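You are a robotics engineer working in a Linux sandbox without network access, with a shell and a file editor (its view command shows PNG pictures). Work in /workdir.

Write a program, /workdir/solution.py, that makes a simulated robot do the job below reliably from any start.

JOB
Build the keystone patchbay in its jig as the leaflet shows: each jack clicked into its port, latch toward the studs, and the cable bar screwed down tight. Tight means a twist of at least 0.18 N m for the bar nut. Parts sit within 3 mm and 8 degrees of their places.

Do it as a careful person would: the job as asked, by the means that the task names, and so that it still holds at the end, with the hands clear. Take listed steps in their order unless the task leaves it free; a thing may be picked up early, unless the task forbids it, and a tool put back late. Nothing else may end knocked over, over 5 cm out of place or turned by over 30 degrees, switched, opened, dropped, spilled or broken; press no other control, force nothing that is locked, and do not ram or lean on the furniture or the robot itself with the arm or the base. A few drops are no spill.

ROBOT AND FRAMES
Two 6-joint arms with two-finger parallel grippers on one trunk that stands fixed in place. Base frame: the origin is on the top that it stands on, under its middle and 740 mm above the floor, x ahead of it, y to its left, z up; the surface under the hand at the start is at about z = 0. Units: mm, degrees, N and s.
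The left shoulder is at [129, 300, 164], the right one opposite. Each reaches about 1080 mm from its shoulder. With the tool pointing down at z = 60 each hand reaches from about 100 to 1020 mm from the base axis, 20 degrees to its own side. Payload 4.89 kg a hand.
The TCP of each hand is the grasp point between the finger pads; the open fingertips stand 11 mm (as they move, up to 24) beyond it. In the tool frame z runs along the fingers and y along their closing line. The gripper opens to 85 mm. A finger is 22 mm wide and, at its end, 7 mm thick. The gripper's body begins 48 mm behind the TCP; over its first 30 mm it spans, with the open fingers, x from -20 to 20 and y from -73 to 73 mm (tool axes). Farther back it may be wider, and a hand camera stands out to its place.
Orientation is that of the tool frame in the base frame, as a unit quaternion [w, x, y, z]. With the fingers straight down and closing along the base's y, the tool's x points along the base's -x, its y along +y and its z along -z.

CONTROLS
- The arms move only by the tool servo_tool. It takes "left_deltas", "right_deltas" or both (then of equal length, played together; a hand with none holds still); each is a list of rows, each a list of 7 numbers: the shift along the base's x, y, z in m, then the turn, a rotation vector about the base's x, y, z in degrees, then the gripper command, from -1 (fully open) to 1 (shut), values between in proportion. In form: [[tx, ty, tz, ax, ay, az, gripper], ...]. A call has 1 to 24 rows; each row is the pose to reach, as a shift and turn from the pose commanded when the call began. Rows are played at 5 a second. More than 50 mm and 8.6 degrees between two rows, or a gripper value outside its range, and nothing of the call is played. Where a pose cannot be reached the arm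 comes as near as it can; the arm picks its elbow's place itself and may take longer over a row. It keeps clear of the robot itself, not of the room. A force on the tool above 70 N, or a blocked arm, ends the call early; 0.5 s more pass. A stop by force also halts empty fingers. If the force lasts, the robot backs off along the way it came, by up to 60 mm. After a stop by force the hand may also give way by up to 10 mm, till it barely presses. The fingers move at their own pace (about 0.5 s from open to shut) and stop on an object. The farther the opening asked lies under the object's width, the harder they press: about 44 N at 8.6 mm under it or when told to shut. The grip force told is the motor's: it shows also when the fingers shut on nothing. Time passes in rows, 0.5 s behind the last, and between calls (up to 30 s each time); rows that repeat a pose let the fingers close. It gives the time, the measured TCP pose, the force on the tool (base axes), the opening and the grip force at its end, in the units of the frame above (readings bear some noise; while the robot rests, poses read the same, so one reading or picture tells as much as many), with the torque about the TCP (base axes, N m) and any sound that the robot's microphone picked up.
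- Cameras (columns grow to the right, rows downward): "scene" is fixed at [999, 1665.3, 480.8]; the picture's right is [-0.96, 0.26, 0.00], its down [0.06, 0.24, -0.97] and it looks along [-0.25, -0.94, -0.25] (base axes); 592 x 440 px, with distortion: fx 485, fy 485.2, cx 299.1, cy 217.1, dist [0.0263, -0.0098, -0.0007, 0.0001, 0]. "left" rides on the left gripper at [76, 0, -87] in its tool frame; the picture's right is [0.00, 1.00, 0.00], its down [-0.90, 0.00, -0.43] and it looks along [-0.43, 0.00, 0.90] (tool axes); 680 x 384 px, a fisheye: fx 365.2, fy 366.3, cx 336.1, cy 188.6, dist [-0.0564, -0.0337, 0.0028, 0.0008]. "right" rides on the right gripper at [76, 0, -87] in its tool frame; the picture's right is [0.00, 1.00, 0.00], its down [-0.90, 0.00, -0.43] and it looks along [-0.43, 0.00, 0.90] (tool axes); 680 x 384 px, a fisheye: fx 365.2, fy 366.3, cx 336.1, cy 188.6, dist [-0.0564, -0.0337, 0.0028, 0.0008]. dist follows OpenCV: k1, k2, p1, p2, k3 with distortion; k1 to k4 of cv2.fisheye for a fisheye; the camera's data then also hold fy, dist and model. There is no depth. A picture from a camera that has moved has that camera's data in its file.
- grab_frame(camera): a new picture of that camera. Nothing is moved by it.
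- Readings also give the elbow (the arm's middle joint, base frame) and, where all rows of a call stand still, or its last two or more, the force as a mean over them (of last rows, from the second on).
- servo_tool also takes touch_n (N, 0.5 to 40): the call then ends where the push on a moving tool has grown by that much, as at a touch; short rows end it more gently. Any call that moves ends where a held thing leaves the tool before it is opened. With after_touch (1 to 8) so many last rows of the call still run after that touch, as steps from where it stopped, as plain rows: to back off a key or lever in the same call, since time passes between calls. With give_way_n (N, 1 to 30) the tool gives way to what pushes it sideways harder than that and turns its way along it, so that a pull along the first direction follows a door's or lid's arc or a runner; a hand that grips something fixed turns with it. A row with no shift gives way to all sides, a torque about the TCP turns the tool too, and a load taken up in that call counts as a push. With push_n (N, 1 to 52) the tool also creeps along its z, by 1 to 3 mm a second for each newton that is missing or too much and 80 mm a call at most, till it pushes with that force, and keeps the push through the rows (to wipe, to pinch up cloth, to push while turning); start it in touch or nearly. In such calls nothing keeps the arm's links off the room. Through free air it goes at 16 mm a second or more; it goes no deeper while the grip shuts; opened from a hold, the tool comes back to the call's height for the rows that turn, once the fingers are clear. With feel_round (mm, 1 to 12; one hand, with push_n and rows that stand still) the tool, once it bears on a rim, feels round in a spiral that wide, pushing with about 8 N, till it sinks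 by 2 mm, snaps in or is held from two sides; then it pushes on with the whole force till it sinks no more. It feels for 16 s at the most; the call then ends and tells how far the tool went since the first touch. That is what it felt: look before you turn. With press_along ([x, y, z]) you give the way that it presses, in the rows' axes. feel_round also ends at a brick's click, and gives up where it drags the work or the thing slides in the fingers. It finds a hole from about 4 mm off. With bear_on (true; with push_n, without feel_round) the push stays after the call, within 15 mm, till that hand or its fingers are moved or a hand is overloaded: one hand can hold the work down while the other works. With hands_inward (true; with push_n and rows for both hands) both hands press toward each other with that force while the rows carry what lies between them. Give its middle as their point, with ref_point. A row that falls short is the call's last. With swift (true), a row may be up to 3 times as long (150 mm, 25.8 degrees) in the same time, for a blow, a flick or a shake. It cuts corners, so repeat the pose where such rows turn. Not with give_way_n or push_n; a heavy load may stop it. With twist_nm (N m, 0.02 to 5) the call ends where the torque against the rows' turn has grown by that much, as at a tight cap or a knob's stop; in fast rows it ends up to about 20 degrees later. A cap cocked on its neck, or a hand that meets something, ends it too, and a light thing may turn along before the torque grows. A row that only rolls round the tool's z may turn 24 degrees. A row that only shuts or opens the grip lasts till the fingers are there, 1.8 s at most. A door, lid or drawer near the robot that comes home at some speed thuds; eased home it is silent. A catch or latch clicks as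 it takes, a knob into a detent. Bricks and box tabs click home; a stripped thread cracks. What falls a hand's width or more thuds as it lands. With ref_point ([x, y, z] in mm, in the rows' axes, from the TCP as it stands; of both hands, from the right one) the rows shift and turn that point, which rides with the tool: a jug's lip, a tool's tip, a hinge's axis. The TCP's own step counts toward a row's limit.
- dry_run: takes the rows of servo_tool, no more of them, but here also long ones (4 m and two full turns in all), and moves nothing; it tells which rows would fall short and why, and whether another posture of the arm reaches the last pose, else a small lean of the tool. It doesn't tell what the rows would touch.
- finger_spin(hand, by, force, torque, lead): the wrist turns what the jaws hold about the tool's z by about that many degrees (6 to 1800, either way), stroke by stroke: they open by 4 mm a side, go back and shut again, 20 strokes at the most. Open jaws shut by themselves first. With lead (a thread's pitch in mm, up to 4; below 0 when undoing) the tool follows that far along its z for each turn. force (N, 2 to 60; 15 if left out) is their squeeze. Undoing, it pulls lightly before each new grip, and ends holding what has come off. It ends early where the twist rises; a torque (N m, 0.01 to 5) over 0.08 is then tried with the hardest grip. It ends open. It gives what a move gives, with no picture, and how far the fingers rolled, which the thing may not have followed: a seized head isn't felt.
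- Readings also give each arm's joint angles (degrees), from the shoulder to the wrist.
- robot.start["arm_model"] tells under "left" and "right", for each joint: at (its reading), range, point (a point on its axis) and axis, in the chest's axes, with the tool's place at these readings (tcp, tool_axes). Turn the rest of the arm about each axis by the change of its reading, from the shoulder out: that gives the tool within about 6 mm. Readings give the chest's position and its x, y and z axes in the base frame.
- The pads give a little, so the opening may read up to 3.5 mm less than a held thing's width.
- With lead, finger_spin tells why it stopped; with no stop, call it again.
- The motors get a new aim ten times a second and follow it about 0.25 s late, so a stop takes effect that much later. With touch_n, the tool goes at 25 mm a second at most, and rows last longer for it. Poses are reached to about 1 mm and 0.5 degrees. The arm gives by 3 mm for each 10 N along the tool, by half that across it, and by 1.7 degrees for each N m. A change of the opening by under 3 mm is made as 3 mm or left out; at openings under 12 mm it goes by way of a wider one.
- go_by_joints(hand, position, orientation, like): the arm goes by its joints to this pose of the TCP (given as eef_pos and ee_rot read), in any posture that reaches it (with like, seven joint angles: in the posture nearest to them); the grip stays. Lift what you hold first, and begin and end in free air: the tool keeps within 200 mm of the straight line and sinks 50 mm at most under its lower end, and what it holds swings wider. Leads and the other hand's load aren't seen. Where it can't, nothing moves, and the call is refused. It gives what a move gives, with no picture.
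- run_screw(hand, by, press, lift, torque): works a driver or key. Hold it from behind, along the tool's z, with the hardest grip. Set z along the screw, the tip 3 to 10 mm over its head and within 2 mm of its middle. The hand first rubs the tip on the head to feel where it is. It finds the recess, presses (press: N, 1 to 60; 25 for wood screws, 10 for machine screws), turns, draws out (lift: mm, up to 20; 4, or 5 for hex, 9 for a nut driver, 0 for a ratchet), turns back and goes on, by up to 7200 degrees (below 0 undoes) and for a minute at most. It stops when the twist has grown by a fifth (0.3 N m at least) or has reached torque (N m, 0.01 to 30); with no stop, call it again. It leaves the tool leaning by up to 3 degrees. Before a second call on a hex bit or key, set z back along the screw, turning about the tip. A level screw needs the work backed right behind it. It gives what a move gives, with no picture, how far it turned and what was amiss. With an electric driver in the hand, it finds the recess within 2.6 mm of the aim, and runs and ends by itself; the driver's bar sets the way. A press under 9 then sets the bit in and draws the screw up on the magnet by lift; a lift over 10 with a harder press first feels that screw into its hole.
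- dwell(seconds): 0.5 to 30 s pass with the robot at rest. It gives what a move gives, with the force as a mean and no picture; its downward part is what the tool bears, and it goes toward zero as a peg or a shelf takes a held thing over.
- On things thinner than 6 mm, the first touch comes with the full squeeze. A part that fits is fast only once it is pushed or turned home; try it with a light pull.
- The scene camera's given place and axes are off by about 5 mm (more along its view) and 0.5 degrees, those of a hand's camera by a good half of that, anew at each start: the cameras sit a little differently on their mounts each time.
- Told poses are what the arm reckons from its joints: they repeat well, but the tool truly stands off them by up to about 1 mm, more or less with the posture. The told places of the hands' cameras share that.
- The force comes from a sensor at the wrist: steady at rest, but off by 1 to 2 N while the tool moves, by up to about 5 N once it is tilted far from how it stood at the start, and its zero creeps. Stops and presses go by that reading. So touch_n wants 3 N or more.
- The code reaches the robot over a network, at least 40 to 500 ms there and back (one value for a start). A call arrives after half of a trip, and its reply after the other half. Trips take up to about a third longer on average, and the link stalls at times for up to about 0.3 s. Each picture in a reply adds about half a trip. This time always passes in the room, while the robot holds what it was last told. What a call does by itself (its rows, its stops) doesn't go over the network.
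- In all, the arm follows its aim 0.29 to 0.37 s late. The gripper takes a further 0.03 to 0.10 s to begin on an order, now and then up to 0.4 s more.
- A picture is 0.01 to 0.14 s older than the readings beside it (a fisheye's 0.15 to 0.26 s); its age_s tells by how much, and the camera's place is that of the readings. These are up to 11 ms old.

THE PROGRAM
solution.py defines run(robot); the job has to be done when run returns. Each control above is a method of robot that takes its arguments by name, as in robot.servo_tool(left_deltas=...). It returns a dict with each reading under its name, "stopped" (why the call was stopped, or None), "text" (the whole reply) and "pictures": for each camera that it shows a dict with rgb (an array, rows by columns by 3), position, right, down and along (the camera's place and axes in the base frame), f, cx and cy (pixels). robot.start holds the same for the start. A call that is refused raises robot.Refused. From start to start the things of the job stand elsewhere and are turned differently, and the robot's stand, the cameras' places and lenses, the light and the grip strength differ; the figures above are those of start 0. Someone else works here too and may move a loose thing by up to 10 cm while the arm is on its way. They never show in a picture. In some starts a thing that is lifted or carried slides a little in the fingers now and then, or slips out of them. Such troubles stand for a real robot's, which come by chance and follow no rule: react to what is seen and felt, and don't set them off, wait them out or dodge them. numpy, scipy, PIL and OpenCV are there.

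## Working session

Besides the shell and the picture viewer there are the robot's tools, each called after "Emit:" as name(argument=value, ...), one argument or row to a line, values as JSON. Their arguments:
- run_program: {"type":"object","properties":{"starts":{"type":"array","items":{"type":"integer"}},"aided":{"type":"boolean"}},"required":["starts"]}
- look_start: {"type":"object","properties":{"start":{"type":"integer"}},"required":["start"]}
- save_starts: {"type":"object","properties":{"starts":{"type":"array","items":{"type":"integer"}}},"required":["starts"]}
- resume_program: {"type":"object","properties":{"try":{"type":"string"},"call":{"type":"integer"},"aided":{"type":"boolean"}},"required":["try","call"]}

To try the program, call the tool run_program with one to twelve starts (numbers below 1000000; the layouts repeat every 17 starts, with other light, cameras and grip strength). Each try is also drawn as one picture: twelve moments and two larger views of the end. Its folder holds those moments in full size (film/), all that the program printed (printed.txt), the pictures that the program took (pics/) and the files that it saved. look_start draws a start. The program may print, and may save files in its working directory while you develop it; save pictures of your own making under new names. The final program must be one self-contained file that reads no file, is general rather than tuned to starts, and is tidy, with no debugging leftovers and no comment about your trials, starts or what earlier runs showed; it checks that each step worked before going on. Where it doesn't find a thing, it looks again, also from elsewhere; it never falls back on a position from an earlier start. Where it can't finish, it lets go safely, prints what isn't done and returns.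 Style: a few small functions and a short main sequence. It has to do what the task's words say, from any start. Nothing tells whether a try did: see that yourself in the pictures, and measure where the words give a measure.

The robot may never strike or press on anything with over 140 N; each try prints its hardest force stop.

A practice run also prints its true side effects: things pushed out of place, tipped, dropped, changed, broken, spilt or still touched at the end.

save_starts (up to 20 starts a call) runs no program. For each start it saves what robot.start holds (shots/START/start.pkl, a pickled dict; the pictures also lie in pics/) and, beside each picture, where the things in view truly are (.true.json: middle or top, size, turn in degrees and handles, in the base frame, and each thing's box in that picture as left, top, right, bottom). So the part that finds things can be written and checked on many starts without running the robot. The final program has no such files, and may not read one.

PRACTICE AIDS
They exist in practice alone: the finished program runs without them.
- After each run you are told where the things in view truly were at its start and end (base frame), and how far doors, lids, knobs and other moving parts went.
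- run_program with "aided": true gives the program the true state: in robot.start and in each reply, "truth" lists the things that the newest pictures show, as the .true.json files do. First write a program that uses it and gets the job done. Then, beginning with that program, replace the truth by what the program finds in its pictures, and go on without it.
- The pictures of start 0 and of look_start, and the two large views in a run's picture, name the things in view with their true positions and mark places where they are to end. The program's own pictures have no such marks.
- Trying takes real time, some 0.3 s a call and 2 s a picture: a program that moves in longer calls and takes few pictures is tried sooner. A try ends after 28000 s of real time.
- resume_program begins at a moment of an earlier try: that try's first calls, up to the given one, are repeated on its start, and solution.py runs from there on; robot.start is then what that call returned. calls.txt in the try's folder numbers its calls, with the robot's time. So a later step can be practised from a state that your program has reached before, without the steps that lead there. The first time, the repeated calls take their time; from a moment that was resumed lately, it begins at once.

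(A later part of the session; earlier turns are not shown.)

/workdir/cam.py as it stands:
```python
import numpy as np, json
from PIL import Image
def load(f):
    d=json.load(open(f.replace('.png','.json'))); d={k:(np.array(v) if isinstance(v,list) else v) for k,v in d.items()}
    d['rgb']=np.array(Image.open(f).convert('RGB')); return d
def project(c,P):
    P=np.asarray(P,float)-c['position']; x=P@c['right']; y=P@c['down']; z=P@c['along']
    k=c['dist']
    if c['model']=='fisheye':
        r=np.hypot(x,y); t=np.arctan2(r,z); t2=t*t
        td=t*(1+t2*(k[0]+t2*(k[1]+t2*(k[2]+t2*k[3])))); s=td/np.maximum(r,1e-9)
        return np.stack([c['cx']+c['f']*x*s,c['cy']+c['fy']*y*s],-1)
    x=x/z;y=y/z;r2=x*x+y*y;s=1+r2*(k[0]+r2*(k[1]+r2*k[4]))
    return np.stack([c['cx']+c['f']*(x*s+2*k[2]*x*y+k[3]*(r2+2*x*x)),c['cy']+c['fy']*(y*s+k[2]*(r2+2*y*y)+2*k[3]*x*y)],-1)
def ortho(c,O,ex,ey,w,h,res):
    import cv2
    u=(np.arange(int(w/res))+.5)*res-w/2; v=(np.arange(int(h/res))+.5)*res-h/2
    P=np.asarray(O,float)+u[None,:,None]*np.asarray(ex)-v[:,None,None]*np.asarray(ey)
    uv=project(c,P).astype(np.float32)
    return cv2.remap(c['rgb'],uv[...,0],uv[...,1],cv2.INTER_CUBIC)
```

```bash
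cd /workdir && ls && cat build.sh && for f in src/*.py; do echo "#### $f"; cat $f; done
```

```text
__pycache__
build.sh
cam.py
crop1.py
dev.py
ex1.py
ex_common.py
ex_head.py
fit0.pkl
fit0.py
kin0.py
lay.py
layouts.txt
mont.py
o1.py
pics
runs
shots
solution.py
src
start0
t_cal.py
t_fk.py
t_kin.py
v
#!/bin/bash
# usage: build.sh [experiment file]  - concatenates the sources (and an experiment) into solution.py
cd /workdir; cat src/*.py $@ > solution.py; python3 -m py_compile solution.py
#### src/a_geometry.py
import cv2
import numpy as np
from scipy import ndimage
from scipy.spatial.transform import Rotation

X, Y, Z = np.eye(3)


# ---------------------------------------------------------------- frames

def unit(v):
    return v / np.linalg.norm(v, axis=-1, keepdims=True)


def frame(axes=np.eye(3), origin=(0, 0, 0)):
    pose = np.eye(4)
    pose[:3, :3], pose[:3, 3] = axes, origin
    return pose


def shift(x=0.0, y=0.0, z=0.0):
    return frame(origin=(x, y, z))


def turn(axis, degrees=1.0):
    return frame(cv2.Rodrigues(np.radians(np.asarray(axis, float) * degrees))[0])


def inverse(pose):
    return frame(pose[:3, :3].T, -pose[:3, :3].T @ pose[:3, 3])


def carry(pose, points):
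    return np.asarray(points) @ pose[:3, :3].T + pose[:3, 3]


def nudged(pose, step):
    """The pose after a shift (mm) and a turn about its own origin (degrees), both in base axes."""
    return frame(turn(step[3:])[:3, :3] @ pose[:3, :3], pose[:3, 3] + step[:3])


def step_between(start, goal):
    spin = Rotation.from_matrix(goal[:3, :3] @ start[:3, :3].T).as_rotvec(degrees=True)
    return np.r_[goal[:3, 3] - start[:3, 3], spin]


def apart(a, b):
    """Distance (mm) and angle (degrees) between two poses."""
    step = step_between(a, b)
    return np.linalg.norm(step[:3]), np.linalg.norm(step[3:])


def heading(v):
    return np.degrees(np.arctan2(v[1], v[0]))


# ---------------------------------------------------------------- shapes

BODY, CAP, DARK, OTHER = range(4)


class Piece:
    """A convex solid between two polygons."""

    def __init__(self, bottom, top, paint=OTHER):
        self.corners, self.paint = np.vstack([bottom, top]), paint
        self.middle = self.corners.mean(0)
        self.radius = np.linalg.norm(self.corners - self.middle, axis=1).max()
        normals = np.vstack([np.cross(np.roll(bottom, -1, 0) - bottom, top - bottom),
                             [np.cross(ring[1] - ring[0], ring[2] - ring[0]) for ring in (bottom, top)]])
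        anchors = np.vstack([bottom, bottom[0], top[0]])
        self.normals = unit(normals * np.sign((normals * (anchors - self.middle)).sum(1))[:, None])
        self.offsets = (self.normals * anchors).sum(1)


def oblong(x0, x1, y0, y1, z):
    return np.array([[x0, y0, z], [x1, y0, z], [x1, y1, z], [x0, y1, z]], float)


def box(x0, x1, y0, y1, z0, z1, paint=OTHER):
    return Piece(oblong(x0, x1, y0, y1, z0), oblong(x0, x1, y0, y1, z1), paint)


def drum(radius, z0, z1, paint=OTHER, x=0.0, y=0.0, sides=12):
    angles = np.arange(sides) * 2 * np.pi / sides
    reach = radius * 2 / (1 + np.cos(np.pi / sides))
    ring = np.c_[x + reach * np.cos(angles), y + reach * np.sin(angles), np.zeros(sides)]
    return Piece(ring + z0 * Z, ring + z1 * Z, paint)
#### src/b_models.py


CAMERA_MOUNT = frame([[0, -0.9028, -0.4300], [1, 0, 0], [0, -0.4300, 0.9028]], (76.3, 0, -86.9))
LENS_BLUR = 1.2
MISFIT_SCALE = 14.0


def fingertip(gap):
    return 24.2 - 57 * (1 - np.sqrt(1 - (gap / 114 - 0.096) ** 2))


def finger_shape(gap):
    tip, half = fingertip(gap), gap / 2
    return [box(-11, 11, y0, y0 + 7, tip - 38, tip) for y0 in (half, -half - 7)]
#### src/c_vision.py


# ---------------------------------------------------------------- pictures

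class Shot:
    """One picture of a hand camera, with the true camera pose as far as it is known."""

    def __init__(self, picture, arm):
        self.lens, self.arm, self.gap = picture, arm, arm.gap
        self.rgb = picture["rgb"].astype(np.float32)
        axes = np.array([picture["right"], picture["down"], picture["along"]], float).T
        self.told = frame(Rotation.from_matrix(axes).as_matrix(), picture["position"])
        self.tool = self.told @ inverse(CAMERA_MOUNT)

    @property
    def pose(self):
        return self.told @ self.arm.mount_error

    def project(self, points):
        x, y, z = np.moveaxis(carry(inverse(self.pose), points), -1, 0)
        radius = np.maximum(np.hypot(x, y), 1e-9)
        angle = np.minimum(np.arctan2(radius, z), 1.15)
        bent = angle * np.polyval([*self.lens["dist"][::-1], 1], angle ** 2) / radius
        return np.stack([self.lens["cx"] + self.lens["f"] * x * bent,
                         self.lens["cy"] + self.lens["fy"] * y * bent], -1).astype(np.float32)

    def sample(self, points, blur=0.0):
        """The colours at a grid of points, and which of them lie in the picture."""
        pixels = self.project(points)
        size = np.array(self.rgb.shape[1::-1])
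        inside = ((pixels > 1) & (pixels < size - 2)).all(-1)
        inside &= np.linalg.norm(pixels - size / 2, axis=-1) < 0.48 * size[0]
        rgb = cv2.GaussianBlur(self.rgb, (0, 0), blur) if blur > 0.3 else self.rgb
        return cv2.remap(rgb, pixels, None, cv2.INTER_LINEAR, borderMode=cv2.BORDER_REPLICATE), inside


def cast(eye, rays, shape, pose):
    """Depth, face number and paint of what each ray hits first on a shape."""
    start, ways = carry(inverse(pose), eye), (pose[:3, :3].T @ rays.T).astype(np.float32)
    depth = np.full(len(rays), np.inf, np.float32)
    face, paint = np.zeros(len(rays), int), np.full(len(rays), OTHER)
    for number, piece in enumerate(shape):
        toward = (piece.middle - start).astype(np.float32)
        least = np.sqrt(toward @ toward - piece.radius ** 2) if toward @ toward > piece.radius ** 2 else -np.inf
        near = np.flatnonzero(toward @ ways > least)
        room = (piece.offsets - piece.normals @ start).astype(np.float32)
        if not len(near) or room.min() >= 0:
            continue
        rate = (piece.normals / (room[:, None] + 1e-9)).astype(np.float32) @ ways[:, near]
        front = np.flatnonzero(room < 0)
        enter = rate[front].min(0)
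        hit = (enter > np.maximum(rate[room >= 0].max(0), 1e-9)) & (enter * depth[near] > 1)
        near = near[hit]
        depth[near], paint[near] = 1 / enter[hit], piece.paint
        face[near] = 32 * number + front[rate[front][:, hit].argmin(0)]
    return depth, face, paint


class Patch:
    """A window of a shot, redrawn as a pinhole picture about a point, to compare shapes with."""

    def __init__(self, shot, centre, size, scale, scene=(), right=None):
        self.eye, self.scale = shot.pose[:3, 3], scale
        along = unit(centre - self.eye)
        down = unit(np.cross(along, shot.pose[:3, 0] if right is None else right))
        self.axes = np.array([np.cross(down, along), down, along]).T
        self.range = np.linalg.norm(centre - self.eye)
        self.focal = scale * self.range
        width, height = (int(side * scale) for side in size)
        self.size = height, width
        rows, columns = np.mgrid[:height, :width]
        self.grid = np.stack([columns - (width - 1) / 2, rows - (height - 1) / 2, 0 * rows + self.focal], -1)
        zoom = self.focal / shot.lens["f"]
        self.rgb, self.inside = shot.sample(self.eye + self.grid @ self.axes.T, 0.6 / zoom)
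        self.blur = np.hypot(LENS_BLUR * zoom, 0.7)
        dither = np.stack([(columns * 0.755 + rows * 0.57) % 1, (columns * 0.57 + rows * 0.755 + 0.5) % 1,
                           0 * rows + 0.5], -1) - 0.5
        self.rays = unit((self.grid + dither).reshape(-1, 3) @ self.axes.T)
        self.depth, self.face = np.full(len(self.rays), 1e4, np.float32), np.zeros(len(self.rays), int)
        for number, (shape, pose) in enumerate([(finger_shape(shot.gap), shot.tool), *scene]):
            depth, face, _ = cast(self.eye, self.rays, shape, pose)
            nearer = depth < self.depth
            self.depth[nearer], self.face[nearer] = depth[nearer], face[nearer] + 4096 * (number + 1)

    def draw(self, shape, pose):
        """Depth (infinite off the shape), face number and paint per pixel, with the scene around it."""
        depth, face, paint = cast(self.eye, self.rays, shape, pose)
        seen = depth < self.depth + 3
        maps = np.where(seen, depth, np.inf), np.where(seen, face + 1, self.face), np.where(seen, paint, OTHER)
        return [m.reshape(self.size) for m in maps]

    def shade(self, face):
        """The picture that fits best if the colour varies smoothly within each face."""
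        _, face = np.unique(face, return_inverse=True)
        face, cell = face.reshape(self.size), max(2.5 * self.scale, 3)
        rows, columns = np.mgrid[:self.size[0], :self.size[1]] / cell + 1
        high, wide = int(rows.max()) + 3, int(columns.max()) + 3
        slot = ((face * high + (rows + 0.5).astype(int)) * wide + (columns + 0.5).astype(int)).ravel()
        rim = cv2.morphologyEx(face.astype(np.float32), cv2.MORPH_GRADIENT, np.ones((3, 3))) > 0
        weight = (np.exp(-5 * cv2.GaussianBlur(rim.astype(np.float32), (0, 0), self.blur)) * self.inside).ravel()

        def gather(values):
            sums = np.bincount(slot, weight * values, (face.max() + 1) * high * wide).reshape(-1, high, wide)
            return ndimage.gaussian_filter(sums, (0, 1.2, 1.2), mode="constant", truncate=3)

        total, fitted = gather(1.0) + 1e-6, np.zeros_like(self.rgb)
        lookup = np.stack([columns, rows + face * high], -1).astype(np.float32)
        for _ in range(2):
            rest = (self.rgb - fitted).reshape(-1, 3)
            atlas = np.stack([gather(channel) / total for channel in rest.T], -1).reshape(-1, wide, 3)
            sharp = cv2.remap(atlas.astype(np.float32), lookup, None, cv2.INTER_LINEAR)
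            fitted += cv2.GaussianBlur(sharp, (0, 0), self.blur)
        return fitted

    def compare(self, shape, pose):
        """Misfit of the shape at this pose, with its normal equations for a small step of the pose."""
        depth, face, _ = self.draw(shape, pose)
        fitted = self.shade(face)
        error = self.rgb - fitted
        squared = (error ** 2).sum(-1) / MISFIT_SCALE ** 2
        misfit = np.log1p(squared)[self.inside].sum() / self.scale ** 2
        reach = 2 * int(2 * self.blur) + 1
        depth = cv2.erode(np.minimum(depth, 1e4), np.ones((reach, reach)))
        used = (depth < np.minimum(self.depth.reshape(self.size) + 8, 1e4)) & self.inside
        local = unit(self.grid[used]) * depth[used, None]
        d_row, d_column = (g[used] * self.focal / local[:, 2:] for g in np.gradient(fitted, axis=(0, 1)))
        d_along = -(d_column * local[:, :1] + d_row * local[:, 1:2]) / local[:, 2:]
        by_shift = -np.stack([d_column, d_row, d_along], -1) @ self.axes.T
        lever = local @ self.axes.T + self.eye - pose[:3, 3]
        slope = np.concatenate([by_shift, np.radians(np.cross(lever[:, None], by_shift))], -1).reshape(-1, 6)
        weighted = slope.T * np.repeat(1 / (1 + squared[used] / 4), 3) / (MISFIT_SCALE * self.scale) ** 2
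        return misfit, weighted @ slope, weighted @ error[used].ravel()
#### src/d_arm.py


# ---------------------------------------------------------------- arms

class Trouble(Exception):
    """A step did not go as planned."""


def hand_balls(gap):
    """Balls (x, y, z, radius in the tool frame) that cover the fingers, the gripper and its camera."""
    tip, half = fingertip(gap), gap / 2
    finger = [(x, half + 3.5, tip - back, 3.5) for x in (-8.5, 0, 8.5) for back in (2.5, 9, 16, 24)]
    finger += [(x, half + 7, tip - 35, 8) for x in (-5, 5)]
    finger += [(x, y, z, 11) for x in (-8, 8) for y, z in ((half + 11, tip - 48), (half / 2 + 22, -50),
                                                         (half / 2 + 40, -55), (half / 2 + 30, -70))]
    finger = np.array(finger)
    body = [(0, y, z, 21) for y in (-20, 20) for z in (-68, -85)] + [(0, 0, z, 42) for z in (-112, -135, -160)]
    camera = [(82, y, -100, 24) for y in (-8, 8)] + [(55, 0, -120, 20)]
    return np.vstack([finger, finger * (1, -1, 1, 1), body, camera])


def rod_balls(rods):
    return np.array([(*(a + (b - a) * t), radius) for a, b, radius in rods
                     for t in np.linspace(0, 1, int(np.linalg.norm(b - a) / radius) + 2)])


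def rod_distance(balls, rods):
    """The least gap between any ball and any rod."""
    a, b, radius = (np.array(column) for column in zip(*rods))
    offset = balls[:, None, :3] - a
    along = np.clip((offset * (b - a)).sum(-1) / ((b - a) ** 2).sum(-1), 0, 1)
    return (np.linalg.norm(offset - along[..., None] * (b - a), axis=-1) - radius - balls[:, 3:]).min()


class Room:
    """The table and a list of boxes on it, each given as a pose and two opposite corners."""

    def __init__(self, boxes):
        boxes = [(inverse(pose @ shift(*np.mean(corners, 0))), np.ptp(corners, axis=0) / 2)
                 for pose, corners in boxes]
        self.into, self.half = (np.array(column) for column in zip(*boxes))

    def distances(self, balls):
        """The gap between each ball and the nearest box."""
        beyond = np.abs(balls[:, :3] @ self.into[:, :3, :3].transpose(0, 2, 1) + self.into[:, None, :3, 3])
        beyond -= self.half[:, None]
        gaps = np.linalg.norm(np.maximum(beyond, 0), axis=-1) + np.minimum(beyond.max(-1), 0)
        return gaps.min(0) - balls[:, 3]


UPPER_ARM, FOREARM, WRIST_SIDE, WRIST_LINK, TOOL_LENGTH = 425, 392, 134, 100, 242
POLE = [(np.array([0, 0, 0]), np.array([0, 0, 90]), 55), (np.array([0, 0, 90]), np.array([-110, 0, 850]), 25)]


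class Arm:
    """One arm: its kinematics, its last readings and its moves."""

    def __init__(self, robot, name):
        self.robot, self.name, self.side = robot, name, 1 if name == "left" else -1
        model = robot.start["arm_model"][name]
        self.shoulder = np.add(robot.start["chest position"], model["point"][0])
        self.limits = np.delete(model["range"], 2, 0) + (2, -2)
        self.mount_error, self.calibrated = np.eye(4), False
        self.opening, self.other = 85.0, None
        self.read(robot.start)

    def read(self, reply):
        self.reply = reply
        w, x, y, z = reply[self.name + "_ee_rot"]
        self.pose = frame(Rotation.from_quat([x, y, z, w]).as_matrix(), reply[self.name + "_eef_pos"])
        self.joints = np.delete(reply[self.name + "_joint angles"], 2)
        self.gap = reply[self.name + "_finger_gap"]
        self.force = np.array(reply[self.name + "_wrist_force"], float)

    def solve(self, pose):
        """Joint angles for a tool pose, elbow up and wrist outward, or None."""
        along = pose[:3, 2]
        wrist = pose[:3, 3] - TOOL_LENGTH * along - self.shoulder
        radius = np.hypot(wrist[0], wrist[1])
        if radius < WRIST_SIDE + 5:
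            return None
        swing = np.arctan2(wrist[1], wrist[0]) + self.side * np.arcsin(WRIST_SIDE / radius)
        out, left = np.array([np.cos(swing), np.sin(swing), 0]), np.array([-np.sin(swing), np.cos(swing), 0])
        link = unit(np.array([-along[2] * left[1], along[2] * left[0], along @ out]))
        reach, rise = (wrist - WRIST_LINK * link) @ np.array([out, Z]).T
        cosine = (reach ** 2 + rise ** 2 - UPPER_ARM ** 2 - FOREARM ** 2) / (2 * UPPER_ARM * FOREARM)
        if abs(cosine) > 1:
            return None
        elbow = np.arccos(cosine)
        lift = np.arctan2(reach, rise) - np.arctan2(FOREARM * np.sin(elbow), UPPER_ARM + FOREARM * cosine)
        joints = np.degrees([-self.side * swing, lift, elbow, lift + elbow + np.arctan2(link[2], link @ out),
                             np.arccos(-self.side * along @ left),
                             np.arctan2(-self.side * link @ pose[:3, 1], -link @ pose[:3, 0])])
        fits = (joints > self.limits[:, 0]).all() and (joints < self.limits[:, 1]).all()
        return joints if fits and joints[2] > 12 and 20 < joints[4] < 160 else None

    def skeleton(self, joints):
        """The tool pose for these joint angles, and the links as rods (end, end, radius)."""
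        swing, lift, elbow, pitch, yaw, roll = np.radians(joints)
        out = np.array([np.cos(swing), -self.side * np.sin(swing), 0])
        inward = self.side * np.array([out[1], -out[0], 0])
        bend = self.shoulder + UPPER_ARM * (np.sin(lift) * out + np.cos(lift) * Z)
        end = bend + FOREARM * (np.sin(lift + elbow) * out + np.cos(lift + elbow) * Z)
        dip = lift + elbow - pitch
        link, up = np.cos(dip) * out - np.sin(dip) * Z, np.sin(dip) * out + np.cos(dip) * Z
        along = np.cos(yaw) * inward - np.sin(yaw) * up
        knuckle = end + WRIST_SIDE * inward
        wrist = knuckle + WRIST_LINK * link
        across = self.side * (np.sin(yaw) * inward + np.cos(yaw) * up)
        axes = [self.side * np.sin(roll) * across - np.cos(roll) * link,
                -self.side * np.sin(roll) * link - np.cos(roll) * across, along]
        rods = [(self.shoulder * (1, 1, 0), self.shoulder + 20 * Z, 64),
                (self.shoulder + 38 * inward, self.shoulder + 158 * inward, 60),
                (self.shoulder + 138 * inward, bend + 138 * inward, 50),
                (bend + 27 * inward, bend + 147 * inward, 57),
                (bend + 7 * inward, end + 7 * inward, 40),
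                (end - 13 * inward, knuckle, 42),
                (knuckle - 10 * link, wrist + 10 * link, 42),
                (wrist - 20 * along, wrist + 80 * along, 42)]
        return frame(np.array(axes).T, wrist + TOOL_LENGTH * along), rods

    def body_clearance(self, joints, gap):
        """The least gap between this arm and the rest of the robot."""
        pose, rods = self.skeleton(joints)
        hand = hand_balls(gap)
        hand[:, :3] = carry(pose, hand[:, :3])
        wrist = rod_balls(rods[5:])
        foreign = POLE + self.other.skeleton(self.other.joints)[1]
        return min(rod_distance(hand, rods[:5] + foreign), rod_distance(wrist, rods[:3] + foreign),
                   rod_distance(rod_balls(rods[2:5]), foreign))

    def play(self, poses, opening=None, **options):
        """Run through tool poses; True if nothing stopped the arm."""
        self.opening = self.opening if opening is None else opening
        for first in range(0, len(poses), 22):
            steps = [step_between(self.pose, pose) for pose in poses[first:first + 22]]
            rows = [[*(step[:3] / 1000), *step[3:], 1 - self.opening / 42.5] for step in steps]
            self.read(self.robot.servo_tool(**{self.name + "_deltas": rows + rows[-1:] * 2}, **options))
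            if self.reply["stopped"]:
                return False
        return True

    def rehearse(self, poses):
        """Whether the robot finds all of these poses in reach, one after the other."""
        picks = np.linspace(0, len(poses) - 1, min(len(poses), 24)).round().astype(int)
        steps = [step_between(self.pose, poses[i]) for i in picks]
        rows = [[*(step[:3] / 1000), *step[3:], 1 - self.opening / 42.5] for step in steps]
        return "fall short" not in self.robot.dry_run(**{self.name + "_deltas": rows})["text"]

    def swing(self, start, goal):
        """Joint angles on the way from start to goal, close enough together to be rows."""
        count = 1
        while True:
            path = [start + (goal - start) * t for t in np.linspace(0, 1, count + 1)]
            poses = [self.skeleton(joints)[0] for joints in path]
            excess = max(np.max(np.divide(apart(a, b), (42, 7.2))) for a, b in zip(poses, poses[1:]))
            if excess <= 1:
                return path[1:]
            count = int(count * excess) + 1

    def shoot(self):
        return Shot(self.robot.grab_frame(camera=self.name)["pictures"][self.name], self)


def line(start, goal, pace=40.0):
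    """Poses on the straight way to a goal, at most pace mm apart."""
    step = step_between(start, goal)
    count = int(max(np.linalg.norm(step[:3]) / pace, np.linalg.norm(step[3:]) / 7)) + 1
    return [nudged(start, step * (i + 1) / count) for i in range(count)]


def pointing(point, yaw, lean=0.0):
    """A tool pose at a point: fingers down, camera on the side opposite yaw, leaning to that side."""
    return shift(*point) @ turn(Z, yaw) @ turn(Y, 180 - lean)
```

```bash
cd /workdir && cat ex_common.py ex1.py dev.py; cat runs/006_start0/printed.txt | head -80; ls runs/006_start0; cat runs/006_start0/calls.txt | tail -30
```

```text
import pickle, re, time
np.set_printoptions(suppress=True,precision=2,linewidth=200)
def keep(s,tag):
    pickle.dump(dict(lens=s.lens,gap=s.gap,name=s.arm.name),open(f'{tag}.pkl','wb')); return s
def jgo(A,goal,opening=None):
    q=goal if np.ndim(goal)==1 else A.solve(goal)
    if q is None: print('no ik',goal[:3,3]); return False
    poses=[A.skeleton(j)[0] for j in A.swing(A.joints,q)]
    if not A.rehearse(poses): print('rehearse fails',A.name,poses[-1][:3,3]); return False
    ok=A.play(poses,opening)
    if not ok or apart(A.pose,poses[-1])[0]>2: print('jgo',A.name,ok,apart(A.pose,poses[-1]),A.reply['stopped'])
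    return ok
def arms(robot):
    L=Arm(robot,'left'); R=Arm(robot,'right'); L.other=R; R.other=L; return L,R
def viewing(target,yaw,lean,dist):
    pose=pointing((0,0,0),yaw,lean); c=pose@CAMERA_MOUNT
    return shift(*(np.array(target)-dist*c[:3,2]-c[:3,3]))@pose
PARK={'left':np.array([-160,-5,98,93,90,-100.]),'right':np.array([-35,-5,98,93,90,0.])}
def true_panel(robot):
    b=[t for t in robot.start['truth'] if t['name']=='cable bar'][0]
    return shift(*b['centre'][:2])@turn(Z,b['yaw'])@shift(0,-130,0)
def run(robot):
    L,R=arms(robot); P=true_panel(robot)
    R.play(line(R.pose,shift(0,0,370-R.pose[2,3])@R.pose))
    jgo(R,PARK['right'])
    # hand shape
    jgo(L,pointing((400,230,330),0))
    for k,(yaw,op) in enumerate([(0,85),(90,85),(90,40),(90,18),(0,18),(-90,0)]):
        jgo(L,pointing((400,230,330),yaw),op)
        if k==0:
            jgo(R,pointing((400,-200,400),0)); jgo(R,viewing((400,230,400),90,64.5,300))
        keep(R.shoot(),f'h{k}'); pickle.dump((L.pose,L.gap),open(f'hp{k}.pkl','wb'))
    jgo(R,pointing((400,-200,400),0)); jgo(R,PARK['right'])
    L.play([L.pose],85)
    jgo(L,viewing((0,0,60),-135,15,400)); keep(L.shoot(),'p0')
    jgo(L,viewing((0,0,60),180,25,350)); keep(L.shoot(),'p1')
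    rng=np.random.default_rng(1); data=[]
    for A in (L,R):
        if A is R: jgo(L,pointing((420,350,330),0)); jgo(L,PARK['left'])
        jgo(A,pointing((330,150,250),0 if A is L else 45),40)
        n=0
        while n<170:
            if n%3==2: c=np.array([0,0]); r=rng.uniform(70,150); a=rng.uniform(-20,100)
            else: c=np.array([60,420]); r=rng.uniform(100,260); a=rng.uniform(-110,30)
            p=[*(c+r*np.array([np.cos(np.radians(a)),np.sin(np.radians(a))])),rng.uniform(25,60)]
            g=pointing(p,rng.uniform(-180,180),rng.uniform(-55,30))
            pre=shift(0,0,40)@g@shift(0,0,-60)
            q,q1=A.solve(g),A.solve(pre)
            if q is None or q1 is None or abs(q[5]-q1[5])>90: continue
            cl=A.body_clearance(q,40)
            if not -25<cl<35: continue
            path=A.swing(A.joints,q1)
            cp=min(A.body_clearance(j,40) for j in path)
            if cp<max(cl,15): continue
            poses=[A.skeleton(j)[0] for j in path]; poses=[poses[i] for i in np.linspace(0,len(poses)-1,12).round().astype(int)]+line(pre,g,10)
            rows=[[*(s[:3]/1000),*s[3:],0] for s in (step_between(A.pose,x) for x in poses)]
            t=robot.dry_run(**{A.name+'_deltas':rows})['text']; n+=1
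            data.append(dict(arm=A.name,poses=poses,text=t,other=A.other.joints,cl=cl,cp=cp))
    pickle.dump(data,open('dry.pkl','wb'))
    jgo(R,viewing((0,0,60),135,15,330)); keep(R.shoot(),'p2')
    jgo(R,viewing((0,0,250),135,50,330)); keep(R.shoot(),'p3')
import glob, pickle, json, time
exec(''.join(open(f).read() for f in sorted(glob.glob('/workdir/src/*.py'))))
from PIL import Image
import cam
np.set_printoptions(suppress=True,precision=2,linewidth=200)
class FakeArm:
    def __init__(s): s.gap=85.; s.mount_error=np.eye(4)
def tile(ims,cols,out,zoom=1):
    ims=[cv2.resize(np.clip(m,0,255).astype(np.uint8),None,fx=zoom,fy=zoom,interpolation=cv2.INTER_CUBIC) if zoom!=1 else np.clip(m,0,255).astype(np.uint8) for m in ims]
    h=max(m.shape[0] for m in ims); w=max(m.shape[1] for m in ims)
    W=np.zeros((h*((len(ims)+cols-1)//cols),w*cols,3),np.uint8)
    for i,m in enumerate(ims): W[(i//cols)*h:(i//cols)*h+m.shape[0],(i%cols)*w:(i%cols)*w+m.shape[1]]=m if m.ndim==3 else m[...,None]
    Image.fromarray(W).save(out)
rehearse fails left [330. 150. 250.]
rehearse fails left [420. 350. 330.]
rehearse fails left [-321.19  701.34  324.87]
rehearse fails right [330. 150. 250.]
Traceback (most recent call last):
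  File "solution.py", line 470, in run
    jgo(R,viewing((0,0,60),135,15,330)); keep(R.shoot(),'p2')
    ~~~^^^^^^^^^^^^^^^^^^^^^^^^^^^^^^^^
  File "solution.py", line 420, in jgo
    ok=A.play(poses,opening)
  File "solution.py", line 372, in play
    self.read(self.robot.servo_tool(**{self.name + "_deltas": rows + rows[-1:] * 2}, **options))
              ~~~~~~~~~~~~~~~~~~~~~^^^^^^^^^^^^^^^^^^^^^^^^^^^^^^^^^^^^^^^^^^^^^^^^^^^^^^^^^^^^
Refused: row 1 steps farther than a row can; nothing moved
calls.txt
dry.pkl
film
film.png
h0.pkl
h1.pkl
h2.pkl
h3.pkl
h4.pkl
h5.pkl
hp0.pkl
hp1.pkl
hp2.pkl
hp3.pkl
hp4.pkl
hp5.pkl
p0.pkl
p1.pkl
pics
printed.txt
solution.py
355 202.6 s dry_run
356 202.6 s dry_run
357 203.3 s dry_run
358 204.0 s dry_run
359 204.2 s dry_run
360 205.2 s dry_run
361 206.4 s dry_run
362 207.2 s dry_run
363 207.8 s dry_run
364 209.5 s dry_run
365 210.1 s dry_run
366 210.4 s dry_run
367 211.1 s dry_run
368 211.5 s dry_run
369 212.1 s dry_run
370 212.5 s dry_run
371 213.4 s dry_run
372 214.4 s dry_run
373 215.1 s dry_run
374 215.3 s dry_run
375 215.9 s dry_run
376 216.0 s dry_run
377 216.1 s dry_run
378 217.2 s dry_run
379 217.5 s dry_run
380 217.8 s dry_run
381 218.0 s dry_run
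382 219.6 s dry_run
383 219.7 s dry_run
384 225.2 s servo_tool
```

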